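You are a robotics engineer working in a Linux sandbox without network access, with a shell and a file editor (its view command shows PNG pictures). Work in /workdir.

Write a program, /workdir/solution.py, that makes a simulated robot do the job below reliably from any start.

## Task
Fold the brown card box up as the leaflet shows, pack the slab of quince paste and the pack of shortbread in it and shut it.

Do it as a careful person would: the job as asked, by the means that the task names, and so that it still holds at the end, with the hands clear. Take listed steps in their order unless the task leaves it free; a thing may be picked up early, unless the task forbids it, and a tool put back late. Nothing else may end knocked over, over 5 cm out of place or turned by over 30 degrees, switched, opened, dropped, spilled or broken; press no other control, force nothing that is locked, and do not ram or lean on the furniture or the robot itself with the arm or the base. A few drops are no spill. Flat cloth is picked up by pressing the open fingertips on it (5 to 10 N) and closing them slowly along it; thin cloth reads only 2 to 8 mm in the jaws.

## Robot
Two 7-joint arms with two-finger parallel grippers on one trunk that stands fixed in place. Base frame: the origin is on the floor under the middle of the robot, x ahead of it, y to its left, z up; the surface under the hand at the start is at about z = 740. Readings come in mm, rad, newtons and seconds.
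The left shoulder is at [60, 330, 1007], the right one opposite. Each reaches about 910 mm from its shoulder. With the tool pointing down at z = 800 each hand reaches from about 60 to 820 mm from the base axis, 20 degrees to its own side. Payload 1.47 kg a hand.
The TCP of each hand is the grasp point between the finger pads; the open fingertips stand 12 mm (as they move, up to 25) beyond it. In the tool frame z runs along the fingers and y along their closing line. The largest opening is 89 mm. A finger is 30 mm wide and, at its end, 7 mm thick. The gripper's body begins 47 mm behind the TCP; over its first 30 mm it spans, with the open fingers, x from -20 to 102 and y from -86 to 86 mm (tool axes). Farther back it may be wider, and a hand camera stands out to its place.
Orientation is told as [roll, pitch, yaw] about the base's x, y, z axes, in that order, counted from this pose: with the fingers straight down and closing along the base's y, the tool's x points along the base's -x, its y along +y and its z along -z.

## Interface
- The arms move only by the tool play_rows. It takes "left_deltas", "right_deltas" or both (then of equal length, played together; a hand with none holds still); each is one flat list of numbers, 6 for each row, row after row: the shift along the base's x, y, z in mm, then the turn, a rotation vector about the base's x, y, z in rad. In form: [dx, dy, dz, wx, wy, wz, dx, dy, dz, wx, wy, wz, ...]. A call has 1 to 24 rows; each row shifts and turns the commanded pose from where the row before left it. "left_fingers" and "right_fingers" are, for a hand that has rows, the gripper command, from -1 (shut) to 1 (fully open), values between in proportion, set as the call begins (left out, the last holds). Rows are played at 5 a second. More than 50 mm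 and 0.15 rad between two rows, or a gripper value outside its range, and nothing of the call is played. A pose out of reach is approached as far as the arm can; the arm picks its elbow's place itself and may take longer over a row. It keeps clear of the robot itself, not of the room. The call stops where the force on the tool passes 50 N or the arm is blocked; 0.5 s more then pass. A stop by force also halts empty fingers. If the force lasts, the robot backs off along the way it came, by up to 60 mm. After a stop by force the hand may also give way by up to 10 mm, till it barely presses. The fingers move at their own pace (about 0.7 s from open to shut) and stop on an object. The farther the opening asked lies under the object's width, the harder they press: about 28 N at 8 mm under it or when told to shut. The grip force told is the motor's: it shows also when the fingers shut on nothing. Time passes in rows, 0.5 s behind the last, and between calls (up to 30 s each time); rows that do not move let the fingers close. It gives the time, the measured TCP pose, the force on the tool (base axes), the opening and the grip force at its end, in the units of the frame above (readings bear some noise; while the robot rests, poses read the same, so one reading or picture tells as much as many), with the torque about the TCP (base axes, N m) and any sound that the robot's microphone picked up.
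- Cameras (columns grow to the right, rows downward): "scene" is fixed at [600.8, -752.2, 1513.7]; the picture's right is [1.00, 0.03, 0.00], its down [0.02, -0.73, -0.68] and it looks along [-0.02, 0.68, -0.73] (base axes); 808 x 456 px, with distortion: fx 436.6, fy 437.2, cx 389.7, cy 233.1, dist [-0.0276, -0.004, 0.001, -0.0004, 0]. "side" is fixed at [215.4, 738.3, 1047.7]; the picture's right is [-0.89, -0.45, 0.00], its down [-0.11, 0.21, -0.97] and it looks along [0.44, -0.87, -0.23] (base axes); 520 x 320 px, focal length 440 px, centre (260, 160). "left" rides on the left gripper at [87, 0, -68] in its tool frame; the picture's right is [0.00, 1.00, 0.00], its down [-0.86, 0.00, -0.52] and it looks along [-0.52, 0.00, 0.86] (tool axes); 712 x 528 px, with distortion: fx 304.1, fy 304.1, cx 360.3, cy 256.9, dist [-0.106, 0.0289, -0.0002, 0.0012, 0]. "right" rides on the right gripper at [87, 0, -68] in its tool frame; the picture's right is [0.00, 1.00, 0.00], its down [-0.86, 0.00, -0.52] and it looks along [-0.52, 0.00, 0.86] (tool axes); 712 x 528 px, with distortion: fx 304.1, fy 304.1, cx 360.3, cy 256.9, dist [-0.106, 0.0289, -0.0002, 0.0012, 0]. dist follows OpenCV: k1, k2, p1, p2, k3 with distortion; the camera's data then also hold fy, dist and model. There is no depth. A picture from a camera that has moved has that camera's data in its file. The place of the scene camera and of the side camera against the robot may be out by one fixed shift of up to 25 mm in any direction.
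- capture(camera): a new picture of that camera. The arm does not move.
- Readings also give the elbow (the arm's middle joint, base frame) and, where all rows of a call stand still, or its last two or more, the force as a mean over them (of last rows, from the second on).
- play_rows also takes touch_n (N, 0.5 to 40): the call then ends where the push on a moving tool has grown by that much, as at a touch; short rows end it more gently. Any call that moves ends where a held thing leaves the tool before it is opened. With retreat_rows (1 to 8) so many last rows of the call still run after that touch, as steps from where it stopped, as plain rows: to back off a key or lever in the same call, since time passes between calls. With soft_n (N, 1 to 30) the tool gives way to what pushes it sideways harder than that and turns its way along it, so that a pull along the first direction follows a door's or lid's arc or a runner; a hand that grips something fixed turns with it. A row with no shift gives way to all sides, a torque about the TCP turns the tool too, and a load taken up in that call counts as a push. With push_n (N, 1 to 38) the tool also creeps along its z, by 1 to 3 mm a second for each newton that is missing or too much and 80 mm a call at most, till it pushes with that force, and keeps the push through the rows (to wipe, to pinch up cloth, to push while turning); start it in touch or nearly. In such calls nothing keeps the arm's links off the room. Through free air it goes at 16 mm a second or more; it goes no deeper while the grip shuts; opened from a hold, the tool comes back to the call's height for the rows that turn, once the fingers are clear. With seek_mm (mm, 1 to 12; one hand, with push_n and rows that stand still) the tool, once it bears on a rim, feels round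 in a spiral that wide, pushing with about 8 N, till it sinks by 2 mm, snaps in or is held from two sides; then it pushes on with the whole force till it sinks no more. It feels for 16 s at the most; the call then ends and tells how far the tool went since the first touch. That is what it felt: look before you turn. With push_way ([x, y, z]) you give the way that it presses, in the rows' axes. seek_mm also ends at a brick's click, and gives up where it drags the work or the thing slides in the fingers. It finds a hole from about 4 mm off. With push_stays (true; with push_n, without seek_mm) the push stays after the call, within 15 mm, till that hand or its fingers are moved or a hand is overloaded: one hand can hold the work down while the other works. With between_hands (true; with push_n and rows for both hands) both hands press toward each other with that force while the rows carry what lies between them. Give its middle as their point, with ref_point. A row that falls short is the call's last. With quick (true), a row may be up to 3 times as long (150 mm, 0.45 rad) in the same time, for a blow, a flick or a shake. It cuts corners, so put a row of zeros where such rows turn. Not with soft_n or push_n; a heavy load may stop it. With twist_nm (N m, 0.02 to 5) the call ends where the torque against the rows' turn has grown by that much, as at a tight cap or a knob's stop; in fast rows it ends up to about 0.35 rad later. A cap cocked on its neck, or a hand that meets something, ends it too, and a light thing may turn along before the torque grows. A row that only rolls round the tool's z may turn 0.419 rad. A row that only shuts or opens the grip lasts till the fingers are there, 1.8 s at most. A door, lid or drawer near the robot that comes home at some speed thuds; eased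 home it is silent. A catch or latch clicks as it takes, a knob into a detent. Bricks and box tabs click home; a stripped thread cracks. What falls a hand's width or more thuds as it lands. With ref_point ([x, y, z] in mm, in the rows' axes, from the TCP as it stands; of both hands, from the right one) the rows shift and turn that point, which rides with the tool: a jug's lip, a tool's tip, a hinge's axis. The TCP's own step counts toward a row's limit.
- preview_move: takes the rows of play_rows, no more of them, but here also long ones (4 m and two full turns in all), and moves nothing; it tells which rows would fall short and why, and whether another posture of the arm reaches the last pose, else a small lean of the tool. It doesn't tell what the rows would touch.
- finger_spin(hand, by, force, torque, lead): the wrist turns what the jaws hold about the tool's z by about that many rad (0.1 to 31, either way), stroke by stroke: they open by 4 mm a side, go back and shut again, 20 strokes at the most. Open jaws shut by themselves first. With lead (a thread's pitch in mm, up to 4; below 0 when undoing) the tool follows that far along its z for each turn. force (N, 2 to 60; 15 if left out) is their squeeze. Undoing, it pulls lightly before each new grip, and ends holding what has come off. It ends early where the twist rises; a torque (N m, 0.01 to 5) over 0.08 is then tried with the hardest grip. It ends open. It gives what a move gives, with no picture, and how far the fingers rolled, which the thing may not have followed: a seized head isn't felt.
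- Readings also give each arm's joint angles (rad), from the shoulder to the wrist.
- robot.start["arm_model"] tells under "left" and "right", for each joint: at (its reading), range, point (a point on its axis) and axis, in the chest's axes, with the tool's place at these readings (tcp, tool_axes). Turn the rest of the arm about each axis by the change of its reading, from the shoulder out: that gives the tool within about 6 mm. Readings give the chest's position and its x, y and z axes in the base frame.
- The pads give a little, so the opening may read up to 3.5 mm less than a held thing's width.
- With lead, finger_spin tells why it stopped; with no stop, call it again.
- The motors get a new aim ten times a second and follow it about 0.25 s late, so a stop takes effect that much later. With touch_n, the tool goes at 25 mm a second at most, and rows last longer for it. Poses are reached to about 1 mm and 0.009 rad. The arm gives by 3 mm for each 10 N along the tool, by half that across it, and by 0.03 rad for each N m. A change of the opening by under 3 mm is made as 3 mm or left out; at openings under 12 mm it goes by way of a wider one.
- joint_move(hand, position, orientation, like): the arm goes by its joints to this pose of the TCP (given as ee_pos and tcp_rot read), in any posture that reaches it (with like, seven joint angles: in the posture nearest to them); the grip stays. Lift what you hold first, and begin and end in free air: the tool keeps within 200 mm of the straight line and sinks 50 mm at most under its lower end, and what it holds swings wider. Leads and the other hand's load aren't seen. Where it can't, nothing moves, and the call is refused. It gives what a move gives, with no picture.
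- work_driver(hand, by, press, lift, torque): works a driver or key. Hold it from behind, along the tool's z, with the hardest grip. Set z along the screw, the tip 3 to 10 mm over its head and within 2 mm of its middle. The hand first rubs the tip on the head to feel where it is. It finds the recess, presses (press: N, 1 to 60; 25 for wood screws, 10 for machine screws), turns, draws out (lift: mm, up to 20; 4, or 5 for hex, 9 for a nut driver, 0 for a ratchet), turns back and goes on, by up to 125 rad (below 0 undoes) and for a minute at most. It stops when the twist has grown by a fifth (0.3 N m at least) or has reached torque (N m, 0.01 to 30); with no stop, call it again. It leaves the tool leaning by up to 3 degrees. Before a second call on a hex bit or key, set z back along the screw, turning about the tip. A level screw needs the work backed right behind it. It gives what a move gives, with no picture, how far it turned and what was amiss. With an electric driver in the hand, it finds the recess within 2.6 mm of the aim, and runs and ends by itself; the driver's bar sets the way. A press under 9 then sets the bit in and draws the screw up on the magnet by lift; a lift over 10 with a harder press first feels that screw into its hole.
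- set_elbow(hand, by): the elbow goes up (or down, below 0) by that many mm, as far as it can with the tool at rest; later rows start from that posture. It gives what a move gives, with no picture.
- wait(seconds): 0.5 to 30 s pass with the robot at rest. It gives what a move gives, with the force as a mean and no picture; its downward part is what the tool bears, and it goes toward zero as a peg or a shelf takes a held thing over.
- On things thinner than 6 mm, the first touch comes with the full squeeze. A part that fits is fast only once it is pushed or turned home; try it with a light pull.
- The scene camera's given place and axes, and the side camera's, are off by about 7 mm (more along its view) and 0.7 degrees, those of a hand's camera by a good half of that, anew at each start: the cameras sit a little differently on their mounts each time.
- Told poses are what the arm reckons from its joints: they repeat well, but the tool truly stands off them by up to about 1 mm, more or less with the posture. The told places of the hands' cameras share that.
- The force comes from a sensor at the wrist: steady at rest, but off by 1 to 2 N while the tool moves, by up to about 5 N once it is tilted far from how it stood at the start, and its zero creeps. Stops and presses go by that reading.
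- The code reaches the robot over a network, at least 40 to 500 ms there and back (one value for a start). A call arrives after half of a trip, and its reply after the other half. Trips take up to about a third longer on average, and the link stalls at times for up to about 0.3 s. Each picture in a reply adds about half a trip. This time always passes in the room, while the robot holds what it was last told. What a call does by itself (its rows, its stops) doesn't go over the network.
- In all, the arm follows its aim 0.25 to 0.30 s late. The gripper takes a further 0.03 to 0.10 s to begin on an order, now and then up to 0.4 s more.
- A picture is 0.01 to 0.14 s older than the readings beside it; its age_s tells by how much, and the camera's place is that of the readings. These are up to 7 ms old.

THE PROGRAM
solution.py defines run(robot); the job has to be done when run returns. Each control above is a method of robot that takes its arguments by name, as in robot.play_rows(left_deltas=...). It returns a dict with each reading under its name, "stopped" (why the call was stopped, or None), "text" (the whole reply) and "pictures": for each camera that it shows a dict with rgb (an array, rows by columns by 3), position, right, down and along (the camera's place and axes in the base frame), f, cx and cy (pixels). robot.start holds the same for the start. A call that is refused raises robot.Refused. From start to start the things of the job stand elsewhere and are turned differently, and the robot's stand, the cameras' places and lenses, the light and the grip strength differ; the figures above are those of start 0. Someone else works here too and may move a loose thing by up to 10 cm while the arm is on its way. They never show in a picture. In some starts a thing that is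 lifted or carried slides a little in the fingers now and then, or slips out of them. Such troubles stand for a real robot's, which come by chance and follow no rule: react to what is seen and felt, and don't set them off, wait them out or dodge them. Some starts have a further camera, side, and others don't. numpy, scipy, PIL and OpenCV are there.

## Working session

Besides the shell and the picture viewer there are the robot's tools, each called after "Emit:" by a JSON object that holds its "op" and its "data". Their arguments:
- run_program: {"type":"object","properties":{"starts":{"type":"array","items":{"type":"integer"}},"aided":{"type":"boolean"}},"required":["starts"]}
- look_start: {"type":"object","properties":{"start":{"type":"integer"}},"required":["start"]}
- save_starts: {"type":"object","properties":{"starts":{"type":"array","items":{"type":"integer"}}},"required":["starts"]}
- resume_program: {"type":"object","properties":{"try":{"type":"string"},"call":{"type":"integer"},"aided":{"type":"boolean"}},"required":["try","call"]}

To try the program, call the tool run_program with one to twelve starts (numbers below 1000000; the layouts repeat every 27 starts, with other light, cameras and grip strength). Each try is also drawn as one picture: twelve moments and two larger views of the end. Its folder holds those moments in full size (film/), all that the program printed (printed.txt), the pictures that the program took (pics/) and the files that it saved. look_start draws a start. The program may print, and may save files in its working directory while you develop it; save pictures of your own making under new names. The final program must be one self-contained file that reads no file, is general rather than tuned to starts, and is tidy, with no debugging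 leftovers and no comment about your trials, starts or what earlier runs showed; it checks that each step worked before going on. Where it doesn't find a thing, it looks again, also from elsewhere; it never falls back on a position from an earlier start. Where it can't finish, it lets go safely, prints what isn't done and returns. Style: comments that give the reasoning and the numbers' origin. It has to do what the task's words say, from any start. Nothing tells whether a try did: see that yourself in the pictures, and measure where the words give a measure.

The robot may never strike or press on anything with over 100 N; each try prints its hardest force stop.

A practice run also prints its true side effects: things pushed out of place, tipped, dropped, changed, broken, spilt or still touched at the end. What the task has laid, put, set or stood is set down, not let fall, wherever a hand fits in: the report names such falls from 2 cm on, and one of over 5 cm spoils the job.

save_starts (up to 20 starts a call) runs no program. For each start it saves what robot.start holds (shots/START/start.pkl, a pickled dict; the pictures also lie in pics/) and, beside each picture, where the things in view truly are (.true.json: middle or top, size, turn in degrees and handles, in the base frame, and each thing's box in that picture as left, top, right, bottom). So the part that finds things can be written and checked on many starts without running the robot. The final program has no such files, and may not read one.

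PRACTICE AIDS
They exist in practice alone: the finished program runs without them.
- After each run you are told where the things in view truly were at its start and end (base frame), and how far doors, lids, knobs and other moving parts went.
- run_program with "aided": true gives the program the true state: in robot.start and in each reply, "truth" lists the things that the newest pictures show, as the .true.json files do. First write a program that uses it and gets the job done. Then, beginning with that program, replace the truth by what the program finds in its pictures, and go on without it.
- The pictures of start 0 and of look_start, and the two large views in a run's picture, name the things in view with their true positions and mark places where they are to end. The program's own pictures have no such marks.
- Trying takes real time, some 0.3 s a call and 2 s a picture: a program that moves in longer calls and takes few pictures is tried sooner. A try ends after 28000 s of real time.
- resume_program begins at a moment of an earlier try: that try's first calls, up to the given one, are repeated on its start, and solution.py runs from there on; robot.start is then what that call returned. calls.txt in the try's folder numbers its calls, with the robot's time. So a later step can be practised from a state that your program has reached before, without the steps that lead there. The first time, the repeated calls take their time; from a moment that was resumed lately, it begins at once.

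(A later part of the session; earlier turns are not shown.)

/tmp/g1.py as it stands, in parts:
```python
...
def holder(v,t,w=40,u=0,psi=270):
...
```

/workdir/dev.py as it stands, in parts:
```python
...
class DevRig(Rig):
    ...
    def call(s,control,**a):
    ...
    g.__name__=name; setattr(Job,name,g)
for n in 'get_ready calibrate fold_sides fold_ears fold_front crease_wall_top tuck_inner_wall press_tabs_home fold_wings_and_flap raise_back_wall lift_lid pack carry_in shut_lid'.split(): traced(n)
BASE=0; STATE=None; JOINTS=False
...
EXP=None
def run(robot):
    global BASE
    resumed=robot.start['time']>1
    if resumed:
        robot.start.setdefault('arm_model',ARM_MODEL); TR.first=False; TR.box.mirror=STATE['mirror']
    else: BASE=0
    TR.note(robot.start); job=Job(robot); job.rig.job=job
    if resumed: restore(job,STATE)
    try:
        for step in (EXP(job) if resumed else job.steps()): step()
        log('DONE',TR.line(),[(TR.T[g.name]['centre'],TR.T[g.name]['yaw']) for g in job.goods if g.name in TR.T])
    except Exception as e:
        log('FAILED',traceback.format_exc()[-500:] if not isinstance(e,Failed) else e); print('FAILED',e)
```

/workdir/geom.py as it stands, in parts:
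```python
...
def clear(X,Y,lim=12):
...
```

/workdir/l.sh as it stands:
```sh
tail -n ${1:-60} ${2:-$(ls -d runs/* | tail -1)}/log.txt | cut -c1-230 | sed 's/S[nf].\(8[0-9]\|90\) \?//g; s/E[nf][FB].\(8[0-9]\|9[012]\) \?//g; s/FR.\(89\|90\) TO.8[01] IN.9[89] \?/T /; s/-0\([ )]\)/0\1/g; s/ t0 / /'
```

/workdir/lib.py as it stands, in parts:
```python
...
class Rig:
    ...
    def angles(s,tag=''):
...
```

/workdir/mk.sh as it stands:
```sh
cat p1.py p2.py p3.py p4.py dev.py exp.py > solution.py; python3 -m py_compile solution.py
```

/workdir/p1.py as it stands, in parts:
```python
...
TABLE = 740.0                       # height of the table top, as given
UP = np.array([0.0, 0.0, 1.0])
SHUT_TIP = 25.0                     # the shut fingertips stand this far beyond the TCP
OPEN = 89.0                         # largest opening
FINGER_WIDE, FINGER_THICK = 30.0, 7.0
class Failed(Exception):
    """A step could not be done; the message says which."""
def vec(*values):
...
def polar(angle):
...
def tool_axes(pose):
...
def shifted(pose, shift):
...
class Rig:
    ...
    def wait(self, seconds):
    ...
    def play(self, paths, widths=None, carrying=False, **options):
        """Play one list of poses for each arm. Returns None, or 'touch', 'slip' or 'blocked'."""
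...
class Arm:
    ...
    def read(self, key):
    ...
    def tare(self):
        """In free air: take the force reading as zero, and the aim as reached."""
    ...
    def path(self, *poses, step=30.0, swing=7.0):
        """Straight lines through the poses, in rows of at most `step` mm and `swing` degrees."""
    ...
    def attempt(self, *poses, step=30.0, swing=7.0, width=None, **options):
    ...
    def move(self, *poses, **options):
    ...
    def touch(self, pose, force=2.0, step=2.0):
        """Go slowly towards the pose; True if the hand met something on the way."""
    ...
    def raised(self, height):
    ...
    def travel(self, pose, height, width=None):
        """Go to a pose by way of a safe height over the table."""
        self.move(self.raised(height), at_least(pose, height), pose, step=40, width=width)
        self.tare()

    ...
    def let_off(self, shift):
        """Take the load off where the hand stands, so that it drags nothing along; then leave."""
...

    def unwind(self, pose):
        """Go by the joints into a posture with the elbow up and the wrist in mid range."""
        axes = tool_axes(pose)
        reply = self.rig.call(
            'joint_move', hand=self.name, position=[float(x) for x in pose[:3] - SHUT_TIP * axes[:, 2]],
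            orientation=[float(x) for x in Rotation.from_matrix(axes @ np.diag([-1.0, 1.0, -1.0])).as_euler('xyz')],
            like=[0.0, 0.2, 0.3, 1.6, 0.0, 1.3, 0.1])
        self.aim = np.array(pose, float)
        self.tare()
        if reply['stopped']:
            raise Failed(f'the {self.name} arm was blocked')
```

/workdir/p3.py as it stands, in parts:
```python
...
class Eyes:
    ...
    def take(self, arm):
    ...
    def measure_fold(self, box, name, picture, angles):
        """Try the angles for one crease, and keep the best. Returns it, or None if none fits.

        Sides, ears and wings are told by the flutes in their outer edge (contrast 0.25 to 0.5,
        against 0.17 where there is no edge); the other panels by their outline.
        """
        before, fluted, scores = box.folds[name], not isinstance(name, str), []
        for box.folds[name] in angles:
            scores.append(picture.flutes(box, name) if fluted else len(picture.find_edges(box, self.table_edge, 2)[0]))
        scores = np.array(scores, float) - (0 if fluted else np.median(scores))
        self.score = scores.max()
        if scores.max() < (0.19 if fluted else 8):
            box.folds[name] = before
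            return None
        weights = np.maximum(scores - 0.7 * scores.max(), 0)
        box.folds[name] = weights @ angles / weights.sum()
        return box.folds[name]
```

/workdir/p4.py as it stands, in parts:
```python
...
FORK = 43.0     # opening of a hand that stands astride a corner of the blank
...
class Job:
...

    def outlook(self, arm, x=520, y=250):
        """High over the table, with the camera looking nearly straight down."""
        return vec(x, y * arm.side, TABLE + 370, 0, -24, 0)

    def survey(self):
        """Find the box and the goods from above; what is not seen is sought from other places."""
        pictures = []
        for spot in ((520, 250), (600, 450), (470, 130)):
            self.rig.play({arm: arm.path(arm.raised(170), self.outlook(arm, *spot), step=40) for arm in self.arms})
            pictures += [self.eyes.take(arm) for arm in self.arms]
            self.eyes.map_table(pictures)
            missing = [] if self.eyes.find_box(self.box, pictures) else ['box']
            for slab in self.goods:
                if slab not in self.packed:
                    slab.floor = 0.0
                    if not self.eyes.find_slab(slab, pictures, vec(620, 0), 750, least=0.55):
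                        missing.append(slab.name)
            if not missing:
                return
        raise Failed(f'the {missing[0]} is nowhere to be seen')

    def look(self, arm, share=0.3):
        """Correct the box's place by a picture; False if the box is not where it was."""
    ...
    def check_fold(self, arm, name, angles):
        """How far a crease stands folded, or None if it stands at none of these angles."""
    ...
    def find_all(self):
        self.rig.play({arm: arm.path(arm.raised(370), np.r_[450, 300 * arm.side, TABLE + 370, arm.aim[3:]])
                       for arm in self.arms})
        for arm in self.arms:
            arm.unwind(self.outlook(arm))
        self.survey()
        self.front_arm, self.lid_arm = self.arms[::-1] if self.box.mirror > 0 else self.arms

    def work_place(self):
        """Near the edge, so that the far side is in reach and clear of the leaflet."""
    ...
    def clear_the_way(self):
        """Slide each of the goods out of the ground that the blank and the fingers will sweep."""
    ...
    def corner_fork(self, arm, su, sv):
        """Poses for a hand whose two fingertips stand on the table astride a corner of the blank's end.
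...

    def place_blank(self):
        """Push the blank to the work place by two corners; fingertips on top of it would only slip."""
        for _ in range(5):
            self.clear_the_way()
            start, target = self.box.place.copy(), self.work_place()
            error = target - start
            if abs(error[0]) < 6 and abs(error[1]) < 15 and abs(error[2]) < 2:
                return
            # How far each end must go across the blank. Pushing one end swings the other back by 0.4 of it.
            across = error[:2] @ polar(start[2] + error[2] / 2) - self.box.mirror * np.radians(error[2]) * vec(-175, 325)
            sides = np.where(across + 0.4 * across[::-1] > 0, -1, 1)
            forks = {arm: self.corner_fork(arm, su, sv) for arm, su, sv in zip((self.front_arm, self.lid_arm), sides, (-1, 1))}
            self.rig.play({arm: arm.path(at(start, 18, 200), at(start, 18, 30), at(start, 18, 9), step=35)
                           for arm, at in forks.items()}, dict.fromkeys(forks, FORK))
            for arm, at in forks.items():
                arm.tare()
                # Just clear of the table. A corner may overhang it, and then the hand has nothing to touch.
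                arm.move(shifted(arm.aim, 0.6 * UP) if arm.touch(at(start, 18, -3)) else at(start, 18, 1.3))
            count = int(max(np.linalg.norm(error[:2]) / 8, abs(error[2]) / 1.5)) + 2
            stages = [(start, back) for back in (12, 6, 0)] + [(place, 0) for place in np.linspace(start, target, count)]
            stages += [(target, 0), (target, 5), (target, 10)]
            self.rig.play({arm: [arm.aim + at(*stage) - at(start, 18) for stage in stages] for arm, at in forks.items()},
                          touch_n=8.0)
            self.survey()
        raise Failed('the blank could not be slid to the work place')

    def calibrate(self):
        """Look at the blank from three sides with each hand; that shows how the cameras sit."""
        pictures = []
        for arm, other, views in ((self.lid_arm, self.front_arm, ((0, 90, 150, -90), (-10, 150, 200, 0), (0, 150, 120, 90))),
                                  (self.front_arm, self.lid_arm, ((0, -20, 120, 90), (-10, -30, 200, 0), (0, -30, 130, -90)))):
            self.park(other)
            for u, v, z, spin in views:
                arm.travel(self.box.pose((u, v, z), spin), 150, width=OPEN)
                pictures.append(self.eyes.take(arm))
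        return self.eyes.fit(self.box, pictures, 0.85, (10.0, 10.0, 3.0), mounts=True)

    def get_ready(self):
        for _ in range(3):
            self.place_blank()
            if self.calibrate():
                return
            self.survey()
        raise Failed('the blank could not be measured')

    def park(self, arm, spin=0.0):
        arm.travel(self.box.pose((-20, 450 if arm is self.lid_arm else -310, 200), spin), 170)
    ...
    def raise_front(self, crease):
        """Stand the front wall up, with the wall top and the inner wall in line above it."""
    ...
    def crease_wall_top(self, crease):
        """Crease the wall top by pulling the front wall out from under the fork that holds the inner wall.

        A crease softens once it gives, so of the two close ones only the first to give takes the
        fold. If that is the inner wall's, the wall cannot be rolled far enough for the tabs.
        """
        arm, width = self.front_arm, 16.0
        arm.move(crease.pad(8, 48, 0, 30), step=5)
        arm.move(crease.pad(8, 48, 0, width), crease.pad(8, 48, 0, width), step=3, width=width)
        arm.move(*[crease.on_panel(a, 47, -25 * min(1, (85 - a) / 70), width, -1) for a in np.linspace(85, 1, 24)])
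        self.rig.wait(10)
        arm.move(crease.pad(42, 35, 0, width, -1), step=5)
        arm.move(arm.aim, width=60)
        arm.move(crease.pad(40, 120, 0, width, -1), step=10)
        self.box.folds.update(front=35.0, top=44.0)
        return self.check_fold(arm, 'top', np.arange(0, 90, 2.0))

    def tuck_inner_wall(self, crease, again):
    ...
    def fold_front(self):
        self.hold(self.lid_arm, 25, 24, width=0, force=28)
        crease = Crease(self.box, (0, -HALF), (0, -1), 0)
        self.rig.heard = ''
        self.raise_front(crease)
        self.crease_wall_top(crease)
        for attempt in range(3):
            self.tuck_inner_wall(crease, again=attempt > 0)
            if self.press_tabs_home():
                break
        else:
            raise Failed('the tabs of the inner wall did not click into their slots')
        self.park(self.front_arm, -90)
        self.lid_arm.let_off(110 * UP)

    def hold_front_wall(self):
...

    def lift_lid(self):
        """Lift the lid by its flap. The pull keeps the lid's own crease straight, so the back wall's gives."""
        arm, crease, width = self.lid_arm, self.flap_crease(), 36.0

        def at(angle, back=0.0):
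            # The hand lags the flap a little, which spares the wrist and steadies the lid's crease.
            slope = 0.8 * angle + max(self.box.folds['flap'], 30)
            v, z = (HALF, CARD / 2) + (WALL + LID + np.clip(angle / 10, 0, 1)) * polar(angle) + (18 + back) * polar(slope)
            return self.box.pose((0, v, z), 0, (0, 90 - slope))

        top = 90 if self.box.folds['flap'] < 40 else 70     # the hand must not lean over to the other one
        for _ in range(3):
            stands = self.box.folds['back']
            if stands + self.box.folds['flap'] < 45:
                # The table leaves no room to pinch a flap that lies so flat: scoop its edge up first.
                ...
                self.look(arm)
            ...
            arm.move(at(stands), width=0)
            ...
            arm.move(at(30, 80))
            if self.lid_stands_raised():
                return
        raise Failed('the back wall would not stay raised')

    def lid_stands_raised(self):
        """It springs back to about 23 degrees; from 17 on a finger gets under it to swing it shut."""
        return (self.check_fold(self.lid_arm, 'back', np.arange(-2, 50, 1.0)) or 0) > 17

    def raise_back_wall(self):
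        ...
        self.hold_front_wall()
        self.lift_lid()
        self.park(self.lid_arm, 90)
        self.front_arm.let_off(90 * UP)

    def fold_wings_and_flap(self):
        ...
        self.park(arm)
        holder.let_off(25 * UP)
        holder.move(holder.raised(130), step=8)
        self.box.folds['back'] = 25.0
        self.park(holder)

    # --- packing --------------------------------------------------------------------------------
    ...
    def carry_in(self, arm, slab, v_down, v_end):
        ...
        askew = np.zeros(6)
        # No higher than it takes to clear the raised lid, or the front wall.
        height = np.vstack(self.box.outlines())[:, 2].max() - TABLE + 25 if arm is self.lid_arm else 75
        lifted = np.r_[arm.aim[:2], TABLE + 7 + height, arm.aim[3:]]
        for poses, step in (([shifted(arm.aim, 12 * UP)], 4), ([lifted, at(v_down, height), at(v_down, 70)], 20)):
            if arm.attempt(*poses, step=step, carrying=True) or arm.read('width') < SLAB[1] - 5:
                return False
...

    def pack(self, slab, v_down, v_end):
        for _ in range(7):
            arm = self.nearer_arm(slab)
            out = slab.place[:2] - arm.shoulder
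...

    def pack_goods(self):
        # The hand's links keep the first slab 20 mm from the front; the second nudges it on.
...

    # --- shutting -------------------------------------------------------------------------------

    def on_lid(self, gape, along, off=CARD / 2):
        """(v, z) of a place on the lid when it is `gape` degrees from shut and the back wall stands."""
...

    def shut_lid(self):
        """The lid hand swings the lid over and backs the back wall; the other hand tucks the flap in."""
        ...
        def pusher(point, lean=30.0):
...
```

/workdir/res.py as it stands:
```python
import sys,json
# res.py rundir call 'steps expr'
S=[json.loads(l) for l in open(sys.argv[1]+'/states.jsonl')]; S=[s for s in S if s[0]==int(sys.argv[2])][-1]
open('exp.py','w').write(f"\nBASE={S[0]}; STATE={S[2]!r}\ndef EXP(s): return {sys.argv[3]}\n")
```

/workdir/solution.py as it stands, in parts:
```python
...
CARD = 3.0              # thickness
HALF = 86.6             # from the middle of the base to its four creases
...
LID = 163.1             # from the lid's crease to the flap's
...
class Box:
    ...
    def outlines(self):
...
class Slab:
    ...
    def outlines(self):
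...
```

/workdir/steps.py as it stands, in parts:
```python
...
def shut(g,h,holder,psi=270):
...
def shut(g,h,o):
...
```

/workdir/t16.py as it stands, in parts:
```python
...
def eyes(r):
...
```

```bash
cd /workdir; python3 - <<'P'
s=open('p1.py').read()
a=s.index("    def unwind(self, pose):")
s=s[:a]+'''    def outlook(self, x=520, y=250):
        """High over the table, with the camera looking nearly straight down."""
        return vec(x, y * self.side, TABLE + 370, 0, -24, 0)

    def unwind(self):
        """Go to the outlook by the joints, into a posture with the elbow up and all joints in mid range."""
        self.move(self.raised(370), np.r_[450, 300 * self.side, TABLE + 370, self.aim[3:]], step=40)
        pose = self.outlook()
        axes = tool_axes(pose)
        reply = self.rig.call(
            'joint_move', hand=self.name, position=[float(x) for x in pose[:3] - SHUT_TIP * axes[:, 2]],
            orientation=[float(x) for x in Rotation.from_matrix(axes @ np.diag([-1.0, 1.0, -1.0])).as_euler('xyz')],
            like=[0.0, 0.2, 0.3, 1.6, 0.0, 1.3, 0.1])
        self.aim = pose
        self.tare()
        if reply['stopped']:
            raise Failed(f'the {self.name} arm was blocked')

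    def keep_unwound(self):
        """Near the shoulder the first and third joints can wind up against each other, towards their ends."""
        if abs(self.read('joint angles')[0]) > 1.9:
            self.unwind()

    def let_go(self):
        """Set down a slab if the hand has one, open a little, and rise clear."""
        width = float(self.read('width'))
        self.let_off(np.zeros(3))
        if width > 40 and self.read('finger_force') > 8:
            self.touch(np.r_[self.aim[:2], TABLE + 2, self.aim[3:]], 4.0, step=4)
        self.move(self.aim, width=width + 10)
        self.move(self.raised(260), step=15)


'''
s=s.replace('''        """Go to a pose by way of a safe height over the table."""
''','''        """Go to a pose with an empty hand, by way of a safe height over the table."""
        self.keep_unwound()
''')
open('p1.py','w').write(s)

s=open('p3.py').read()
s=s.replace("weights = np.maximum(scores - 0.7 * scores.max(), 0)","weights = np.maximum(scores - 0.7 * scores.max(), 0) * (abs(angles - angles[scores.argmax()]) < 7)")
open('p3.py','w').write(s)

s=open('p4.py').read()
def rep(a,b,n=1):
    global s
    assert s.count(a)==n,(a,s.count(a)); s=s.replace(a,b)
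rep('''    def outlook(self, arm, x=520, y=250):
        """High over the table, with the camera looking nearly straight down."""
        return vec(x, y * arm.side, TABLE + 370, 0, -24, 0)

''','')
rep('''            self.rig.play({arm: arm.path(arm.raised(170), self.outlook(arm, *spot), step=40) for arm in self.arms})
            pictures += [self.eyes.take(arm) for arm in self.arms]
''','''            self.rig.play({arm: arm.path(arm.raised(170), arm.outlook(*spot), step=40) for arm in self.arms})
            for arm in self.arms:
                pictures.append(self.eyes.take(arm))
                arm.keep_unwound()
''')
rep('''        self.rig.play({arm: arm.path(arm.raised(370), np.r_[450, 300 * arm.side, TABLE + 370, arm.aim[3:]])
                       for arm in self.arms})
        for arm in self.arms:
            arm.unwind(self.outlook(arm))
''','''        for arm in self.arms:
            arm.unwind()
''')
a=s.index("    def place_blank(self):"); b=s.index("    def calibrate(self):")
s=s[:a]+'''    def push_blank(self, start, target):
        """Push the blank along by two corners; fingertips on top of it would only slip."""
        error = target - start
        # How far each end must go across the blank. Pushing one end swings the other back by 0.4 of it.
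        across = error[:2] @ polar(start[2] + error[2] / 2) - self.box.mirror * np.radians(error[2]) * vec(-175, 325)
        sides = np.where(across + 0.4 * across[::-1] > 0, -1, 1)
        forks = {arm: self.corner_fork(arm, su, sv) for arm, su, sv in zip((self.front_arm, self.lid_arm), sides, (-1, 1))}
        if self.rig.play({arm: arm.path(at(start, 18, 200), at(start, 18, 40), at(start, 18, 26), step=35)
                          for arm, at in forks.items()}, dict.fromkeys(forks, FORK)):
            return
        if self.rig.play({arm: arm.path(at(start, 18, 9), step=4) for arm, at in forks.items()}, touch_n=4.0):
            return      # something has been put there meanwhile
        for arm, at in forks.items():
            arm.tare()
            # Just clear of the table. A corner may overhang it, and then the hand has nothing to touch.
            arm.move(shifted(arm.aim, 0.6 * UP) if arm.touch(at(start, 18, -3)) else at(start, 18, 1.3))
        count = int(max(np.linalg.norm(error[:2]) / 8, abs(error[2]) / 1.5)) + 2
        stages = [(start, back) for back in (12, 6, 0)] + [(place, 0) for place in np.linspace(start, target, count)]
        stages += [(target, 0), (target, 5), (target, 10)]
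        self.rig.play({arm: [arm.aim + at(*stage) - at(start, 18) for stage in stages] for arm, at in forks.items()},
                      touch_n=8.0)

    def place_blank(self):
        for _ in range(6):
            self.clear_the_way()
            if np.all(abs(self.work_place() - self.box.place) < (6, 15, 2)):
                return
            self.push_blank(self.box.place.copy(), self.work_place())
            self.survey()
        raise Failed('the blank could not be slid to the work place')

'''+s[b:]
rep('''        return self.check_fold(arm, 'top', np.arange(0, 90, 2.0))
''','''        return (self.check_fold(arm, 'top', np.arange(0, 90, 2.0)) or 0) > 15
''')
rep('''        self.raise_front(crease)
        self.crease_wall_top(crease)
''','''        for _ in range(3):
            self.raise_front(crease)
            if self.crease_wall_top(crease):
                break
            self.box.folds.update(front=0.0, top=0.0)
        else:
            raise Failed('the front wall could not be raised')
''')
rep("top = 90 if self.box.folds['flap'] < 40 else 70     # the hand must not lean over to the other one\n        ","")
rep("def lift_lid(self):","def lift_lid(self, top, least):")
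rep('''"""Lift the lid by its flap. The pull keeps the lid's own crease straight, so the back wall's gives."""''',
'''"""Lift the lid by its flap to `top` degrees, till it stays at `least` or more by itself.

        The pull keeps the lid's own crease nearly straight, so that it is the back wall's that gives.
        """''')
rep('''            if self.lid_stands_raised():
                return
        raise Failed('the back wall would not stay raised')

    def lid_stands_raised(self):
        """It springs back to about 23 degrees; from 17 on a finger gets under it to swing it shut."""
        return (self.check_fold(self.lid_arm, 'back', np.arange(-2, 50, 1.0)) or 0) > 17
''','''            if (self.check_fold(arm, 'back', np.arange(-2, 50, 1.0)) or 0) >= least:
                return
        raise Failed('the back wall would not stay raised')
''')
rep('''        self.lift_lid()
        self.park(self.lid_arm, 90)''','''        self.lift_lid(100, least=10)
        self.park(self.lid_arm, 90)''')
rep('''        holder.let_off(25 * UP)
        holder.move(holder.raised(130), step=8)
        self.box.folds['back'] = 25.0
        self.park(holder)
''','''        holder.let_off(130 * UP)
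        self.box.folds.update(back=1.0, lid=2.0)    # held flat so long, they hardly spring up again
        self.park(holder)
''')
rep('''        # No higher than it takes to clear the raised lid, or the front wall.
        height = np.vstack(self.box.outlines())[:, 2].max() - TABLE + 25 if arm is self.lid_arm else 75
        lifted = np.r_[arm.aim[:2], TABLE + 7 + height, arm.aim[3:]]
        for poses, step in (([shifted(arm.aim, 12 * UP)], 4), ([lifted, at(v_down, height), at(v_down, 70)], 20)):
''','''        lifted = np.r_[arm.aim[:2], at(v_down, 70)[2], arm.aim[3:]]      # no higher than it takes to clear the walls
        for poses, step in (([shifted(arm.aim, 12 * UP)], 4), ([lifted, at(v_down, 70)], 20)):
''')
a=s.index("    def shut_lid(self):")
s=s[:a]+'''    def pusher(self, point, lean=30.0):
        """The open lid hand, with the back of its leading fingertip at (v, z)."""
        return self.box.pose((0, *point), 0, (0, lean), OPEN, (0, -OPEN / 2 - FINGER_THICK))

    def closing(self, gape):
        """The lid hand on the lid. Low down it turns with the lid, its rear finger behind the back wall."""
        lean = min(30, gape + 8)
        low = ((OPEN + FINGER_THICK) * polar(lean)[0] - 3) / polar(min(gape, 22))[0]
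        return self.pusher(self.on_lid(gape, np.interp(gape, (45, 80), (low, 131))), lean)

    def swing_lid_over(self):
        def behind_lid(angle, radius):
            return self.pusher((HALF, CARD / 2) + radius * polar(angle) + CARD / 2 * polar(angle - 90))

        arm = self.lid_arm
        self.hold_front_wall()
        self.lift_lid(70, least=17)     # from 17 degrees on, a finger gets under it
        arm.travel(self.pusher((350, 200)), 200, width=OPEN)
        arm.move(self.pusher((335, 55)), step=20)
        arm.move(self.pusher((275, 55)), *[behind_lid(*at) for at in ((35, 198), (50, 193), (60, 190), (75, 188), (90, 186))],
                 step=11)
        arm.move(*[self.closing(gape) for gape in np.arange(85, 32, -2.5)])
        self.front_arm.let_off(self.box.axes() @ (0, -45, 80))

    def tuck_flap(self):
        """The front hand guides the flap in behind the front wall while the lid hand lowers the lid."""
        arm, other = self.lid_arm, self.front_arm

        def guide(point):
            return self.box.pose((0, *point), -90, (0, -30), 40, (0, FINGER_WIDE / 2))

        def on_flap(fold):
            return guide(self.on_lid(22, LID, 0) + 32 * polar(158 + fold) + CARD / 2 * polar(68 + fold))

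        arm.move(*[self.closing(gape) for gape in range(32, 21, -2)])
        other.move(on_flap(30), step=10)
        other.move(*[on_flap(fold) for fold in np.linspace(30, 105, 16)])
        gapes = np.linspace(21, 12, 10)
        self.rig.play({arm: [self.closing(gape) for gape in gapes],
                       other: [guide((-70.5, np.interp(gape, (17, 22), (71, 85)))) for gape in gapes]})
        other.move(guide((-85, 75)), guide((-130, 130)), step=6)
        arm.attempt(*[self.closing(gape) for gape in range(11, -2, -1)], touch_n=20.0)
        self.rig.wait(5)
        arm.move(shifted(arm.aim, self.box.axes() @ (0, 6, 12)), step=2)
        arm.move(shifted(arm.aim, self.box.axes() @ (0, 40, 120)))
        self.box.folds.update(back=88.0, lid=93.0, flap=87.0)
        self.look(arm)
        return (self.check_fold(arm, 'lid', np.arange(45, 97, 1.0)) or 0) > 82

    def shut_lid(self):
        self.swing_lid_over()
        for _ in range(3):
            if self.tuck_flap():
                for arm in self.arms:
                    self.park(arm)
                return
            self.lid_arm.move(self.lid_arm.raised(200), *[self.closing(gape) for gape in np.arange(70, 32, -2.5)])
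        raise Failed('the lid does not stay shut')

    def steps(self):
        """The leaflet's steps in their order, with the goods packed before the last."""
        return [('find the things', self.find_all), ('slide the blank into reach', self.get_ready),
                ('fold the sides up', self.fold_sides), ('fold the ears in', self.fold_ears),
                ('roll the front wall over', self.fold_front), ('raise the back wall', self.raise_back_wall),
                ('fold the wings and the flap', self.fold_wings_and_flap),
                ('pack the quince paste', lambda: self.pack(self.goods[0], -18, -19)),
                ('pack the shortbread', lambda: self.pack(self.goods[1], 48, 38)), ('shut the lid', self.shut_lid)]


def run(robot):
    job = Job(robot)
    steps = job.steps()
    for number, (_, step) in enumerate(steps):
        try:
            step()
        except (Failed, robot.Refused) as trouble:
            print(f'Stopped, for {trouble}. Not done:', '; '.join(what for what, _ in steps[number:]))
            break
    else:
        print('The box is folded, packed and shut.')
        return
    for arm in sorted(job.arms, key=lambda arm: arm.press):     # the holding hand goes last
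        try:
            arm.let_go()
        except (Failed, robot.Refused) as trouble:
            print(f'The {arm.name} hand is not clear: {trouble}')
'''
a=s.index("    def pack_goods(self):"); b=s.index("    # --- shutting")
s=s[:a]+s[b:]
rep('''    def pack(self, slab, v_down, v_end):
''','''    def pack(self, slab, v_down, v_end):
        """Lower a slab into the tray at `v_down`, where the hand's links clear the walls; leave it at `v_end`."""
''')
open('p4.py','w').write(s)

s=open('dev.py').read()
s=s.replace("for step in (EXP(job) if resumed else job.steps()): step()","for step in (EXP(job) if resumed else [x[1] for x in job.steps()]): step()")
s=s.replace("""else e); print('FAILED',e)""","""else e); print('FAILED',e)
        for arm in sorted(job.arms,key=lambda arm:arm.press): arm.let_go()""")
s=s.replace("carry_in shut_lid","carry_in shut_lid tuck_flap")
open('dev.py','w').write(s)
P
python3 res.py runs/055_start35 203 '[x[1] for x in s.steps()[5:]]' && sh mk.sh; python3 -m pyflakes solution.py 2>&1 | head
```

```text
python3.13: No module named pyflakes
```

Emit:
{"op": "resume_program", "data": {"try": "055_start35", "call": 203, "aided": true}}

```text
start 35: the program ran to its end; ended at 867 s after 176 calls; force stops 0; side effects: none; picture: runs/057_start35/film.png
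truly, at the start (base frame, mm): brown card box middle [653.0, -19.0, 741.0], turned 10.0 degrees; slab of quince paste middle [645.0, -413.0, 748.0], turned 92.0 degrees; brown card box inside top [652.0, -17.0, 743.0], turned 10.0 degrees; pack of shortbread middle [622.0, 402.0, 748.0], turned 103.0 degrees; brown card box left lid wing middle [512.0, 187.0, 741.0], turned to 0.0 degrees (shut 90.0, open 0.0); brown card box left back ear middle [521.0, 72.0, 741.0], turned to 0.0 degrees (shut 90.0, open 0.0); brown card box left front ear middle [560.0, -149.0, 741.0], turned to -0.0 degrees (shut 90.0, open 0.0); brown card box left side middle [540.0, -39.0, 741.0], turned to -0.0 degrees (shut 90.0, open 0.0); brown card box lid middle [614.0, 201.0, 741.0], turned to 0.0 degrees (shut 90.0, open 0.0); brown card box lid flap middle [597.0, 304.0, 741.0], turned to 0.0 degrees (shut 90.0, open 0.0); brown card box back wall middle [633.0, 94.0, 741.0], turned to -0.0 degrees (shut 90.0, open 0.0); brown card box front wall middle [672.0, -132.0, 741.0], turned to -0.0 degrees (shut 90.0, open 0.0); brown card box wall top middle [678.0, -162.0, 741.0], turned to -0.0 degrees (shut 90.0, open 0.0); brown card box inner wall middle [683.0, -192.0, 741.0], turned to -0.0 degrees (shut 90.0, open 0.0); brown card box right lid wing middle [716.0, 222.0, 741.0], turned to 0.0 degrees (shut 90.0, open 0.0)
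truly, at the end (base frame, mm): brown card box middle [562.0, -98.0, 741.0], turned -2.0 degrees; slab of quince paste middle [566.0, -132.0, 751.0], turned 179.0 degrees; brown card box inside top [562.0, -96.0, 743.0], turned -2.0 degrees; pack of shortbread middle [565.0, -63.0, 751.0], turned 179.0 degrees; brown card box lid flap middle [572.0, 208.0, 813.0], turned to 56.5 degrees (shut 90.0, open 0.0); brown card box wall top middle [559.0, -181.0, 797.0], turned to 81.4 degrees (shut 90.0, open 0.0); brown card box left lid wing middle [487.0, 122.0, 794.0], turned to 91.6 degrees (shut 90.0, open 0.0); brown card box right lid wing middle [650.0, 117.0, 794.0], turned to 91.1 degrees (shut 90.0, open 0.0); brown card box inner wall middle [559.0, -178.0, 770.0], turned to 97.8 degrees (shut 90.0, open 0.0); brown card box front wall middle [559.0, -185.0, 769.0], turned to 89.6 degrees (shut 90.0, open 0.0); brown card box lid middle [569.0, 122.0, 772.0], turned to 2.4 degrees (shut 90.0, open 0.0); brown card box left front ear middle [501.0, -179.0, 770.0], turned to 89.6 degrees (shut 90.0, open 0.0); brown card box right front ear middle [617.0, -183.0, 770.0], turned to 89.6 degrees (shut 90.0, open 0.0); brown card box left side middle [475.0, -95.0, 769.0], turned to 88.8 degrees (shut 90.0, open 0.0); brown card box right side middle [649.0, -101.0, 769.0], turned to 88.8 degrees (shut 90.0, open 0.0); brown card box back wall middle [565.0, 16.0, 747.0], turned to 11.5 degrees (shut 90.0, open 0.0)
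truly, parts that move: brown card box left lid wing turns from 90 (shut) to 0 (open) degrees: 0 at the start, 0 to 153.4 on the way, 91.6 at the end; brown card box left back ear turns from 90 (shut) to 0 (open) degrees: 0 at the start, 0 to 89.2 on the way, 88.7 at the end; brown card box left front ear turns from 90 (shut) to 0 (open) degrees: -0 at the start, -0 to 90.2 on the way, 89.6 at the end; brown card box left side turns from 90 (shut) to 0 (open) degrees: -0 at the start, -0 to 88.8 on the way, 88.8 at the end; brown card box lid turns from 90 (shut) to 0 (open) degrees: 0 at the start, 0 to 13.6 on the way, 2.4 at the end; brown card box lid flap turns from 90 (shut) to 0 (open) degrees: 0 at the start, 0 to 109.7 on the way, 56.5 at the end; brown card box back wall turns from 90 (shut) to 0 (open) degrees: -0 at the start, -0.1 to 84.8 on the way, 11.5 at the end; brown card box front wall turns from 90 (shut) to 0 (open) degrees: -0 at the start, -0 to 90 on the way, 89.6 at the end
FAILED the back wall would not stay raised
```

```bash
cd /workdir; sh w.sh runs/057*; sh l.sh 40 | cut -c1-170 | sed 's/ TO.81 IN.98//; s/FR.90//; s/[a-z_]*:[0-9]* //; s/W[nf].9[0-9] \?//g'
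```

```text
057_start35 maxerr [4.8 2.3 0.7] OOR234 BA:29.0:58.00 Wf:90.4:0.39 Wn:91.9:0.42 FL:63.4:42.50 carry310 carry329 BA:5.7:50.00 BA:0.5:30.00 BA:1.5:15.50 **FAILED the back wall would not stay raised**
342 F(1 -88 148) f(1 -1 0) w30  | 560 -110 -2 T FL=64 
   fit True 77 88 moved 0.9 3.3 -0.1 err 2.6 1.0 0.3 
344 F(0 -88 65) f(0 0 0) w30  
345 F(1 -88 58) f(0 -1 0) w30 TOUCH 
346 F(0 -88 57) f(0 0 20) w30  
== lift_lid 346 797s
347 H(0 349 89) f(0 0 0) w36 Ff(0 0 20)  
348 H(0 312 18) f(0 0 0) w36 Ff(0 0 20)  
349 H(0 312 18) f(-1 0 0) w3 Ff(0 0 20)  | 560 -110 -2 T FL=63 
350 H(0 154 222) f(-1 1 -1) w3 Ff(1 -1 18)  | 560 -108 -2 T LI=10 FL=48 
351 Hf(-1 1 -1) Ff(0 -1 20)  
352 H(0 277 129) f(0 -1 -1) w3 Ff(0 -1 19)  | 560 -108 -2 T LI=5 FL=56 
353 H(0 278 129) f(0 0 0) w40 Ff(0 -1 19)  | 560 -108 -2 T LI=2 FL=56 
354 H(0 281 209) f(0 0 0) w40 Ff(0 -1 19)  
   fold BA 5.7 50.00
356 H(0 341 113) f(0 0 0) w36 Ff(0 -1 19)  | 560 -108 -2 T LI=2 FL=56 
357 H(1 311 40) f(0 0 0) w36 Ff(0 -1 19)  
358 H(0 308 39) f(0 -3 0) w3 Ff(0 -1 17)  | 560 -105 -2 T FL=59 
359 H(0 152 222) f(-1 0 -1) w3 Ff(0 -1 19)  | 561 -103 -2 t2 T LI=9 FL=44 
360 Ff(1 -1 19)  
361 H(0 276 129) f(0 -2 -2) w3 Ff(0 -2 20)  | 561 -103 -2 t1 T LI=5 FL=53 
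362 H(0 277 129) f(0 0 0) w40 Ff(1 -1 19)  | 561 -103 -2 T LI=4 FL=56 
363 H(0 281 208) f(0 0 0) w40 Ff(1 -1 19)  | 561 -103 -2 T LI?4 FL=57 
   fold BA 0.5 30.00
365 H(1 349 91) f(0 1 0) w36 Ff(0 -1 19)  | 561 -103 -2 T LI=2 FL=57 
366 H(0 312 18) f(0 -1 0) w36 Ff(1 -1 18)  | 561 -103 -2 T FL=59 
367 H(-1 311 19) f(-1 -3 0) w3 Ff(1 0 17)  | 561 -102 -2 T BA=4 FL=58 
368 H(0 152 223) f(-2 0 -1) w3 Ff(1 -2 19)  | 561 -100 -2 t4 T BA?4 LI=9 FL=42 
369 Hf(-1 0 -1) Ff(1 -2 19)  | 562 -99 -2 t4 T BA?4 LI=9 FL=42 
370 H(0 276 129) f(0 -2 -1) w3 Ff(1 -1 18)  | 561 -99 -2 t1 T BA=30 LI=4 FL=52 
371 H(0 277 129) f(0 0 0) w40 Ff(2 -1 18)  | 561 -98 -2 T BA?30 LI=4 FL=56 
372 H(0 281 208) f(0 -1 0) w40 Ff(3 -1 17)  | 561 -98 -2 T BA?30 LI=2 FL=56 
   fold BA 1.5 15.50
FAILED the back wall would not stay raised
374 H(0 281 208) f(0 -1 0) w40 Ff(3 -1 18)  
375 H(0 281 209) f(0 0 0) w50 Ff(3 -1 18)  
376 H(0 281 260) f(0 0 0) w50 Ff(3 -1 17)  | 561 -98 -2 T BA=12 LI?2 FL=56 
377 F(-2 -90 50) f(0 -2 3) w29  
378 F(-2 -89 49) f(-1 1 -2) w40  | 562 -98 -2 T BA=12 LI?2 FL=56 
379 F(-2 -90 259) f(0 2 -3) w40  | 562 -98 -2 T BA=12 FL=56 
```

```bash
cd /workdir && wc -l p1.py p2.py p3.py p4.py dev.py exp.py && ls runs | tail -20
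```

```text
  291 p1.py
  151 p2.py
  285 p3.py
  668 p4.py
  121 dev.py
    3 exp.py
 1519 total
048_start26
048_start7
049_start23
050_start26
050_start7
051_start31
051_start33
051_start39
051_start45
051_start46
051_start52
052_start33
053_start33
054_start46
055_start33
055_start35
055_start39
055_start45
056_start35
057_start35
```

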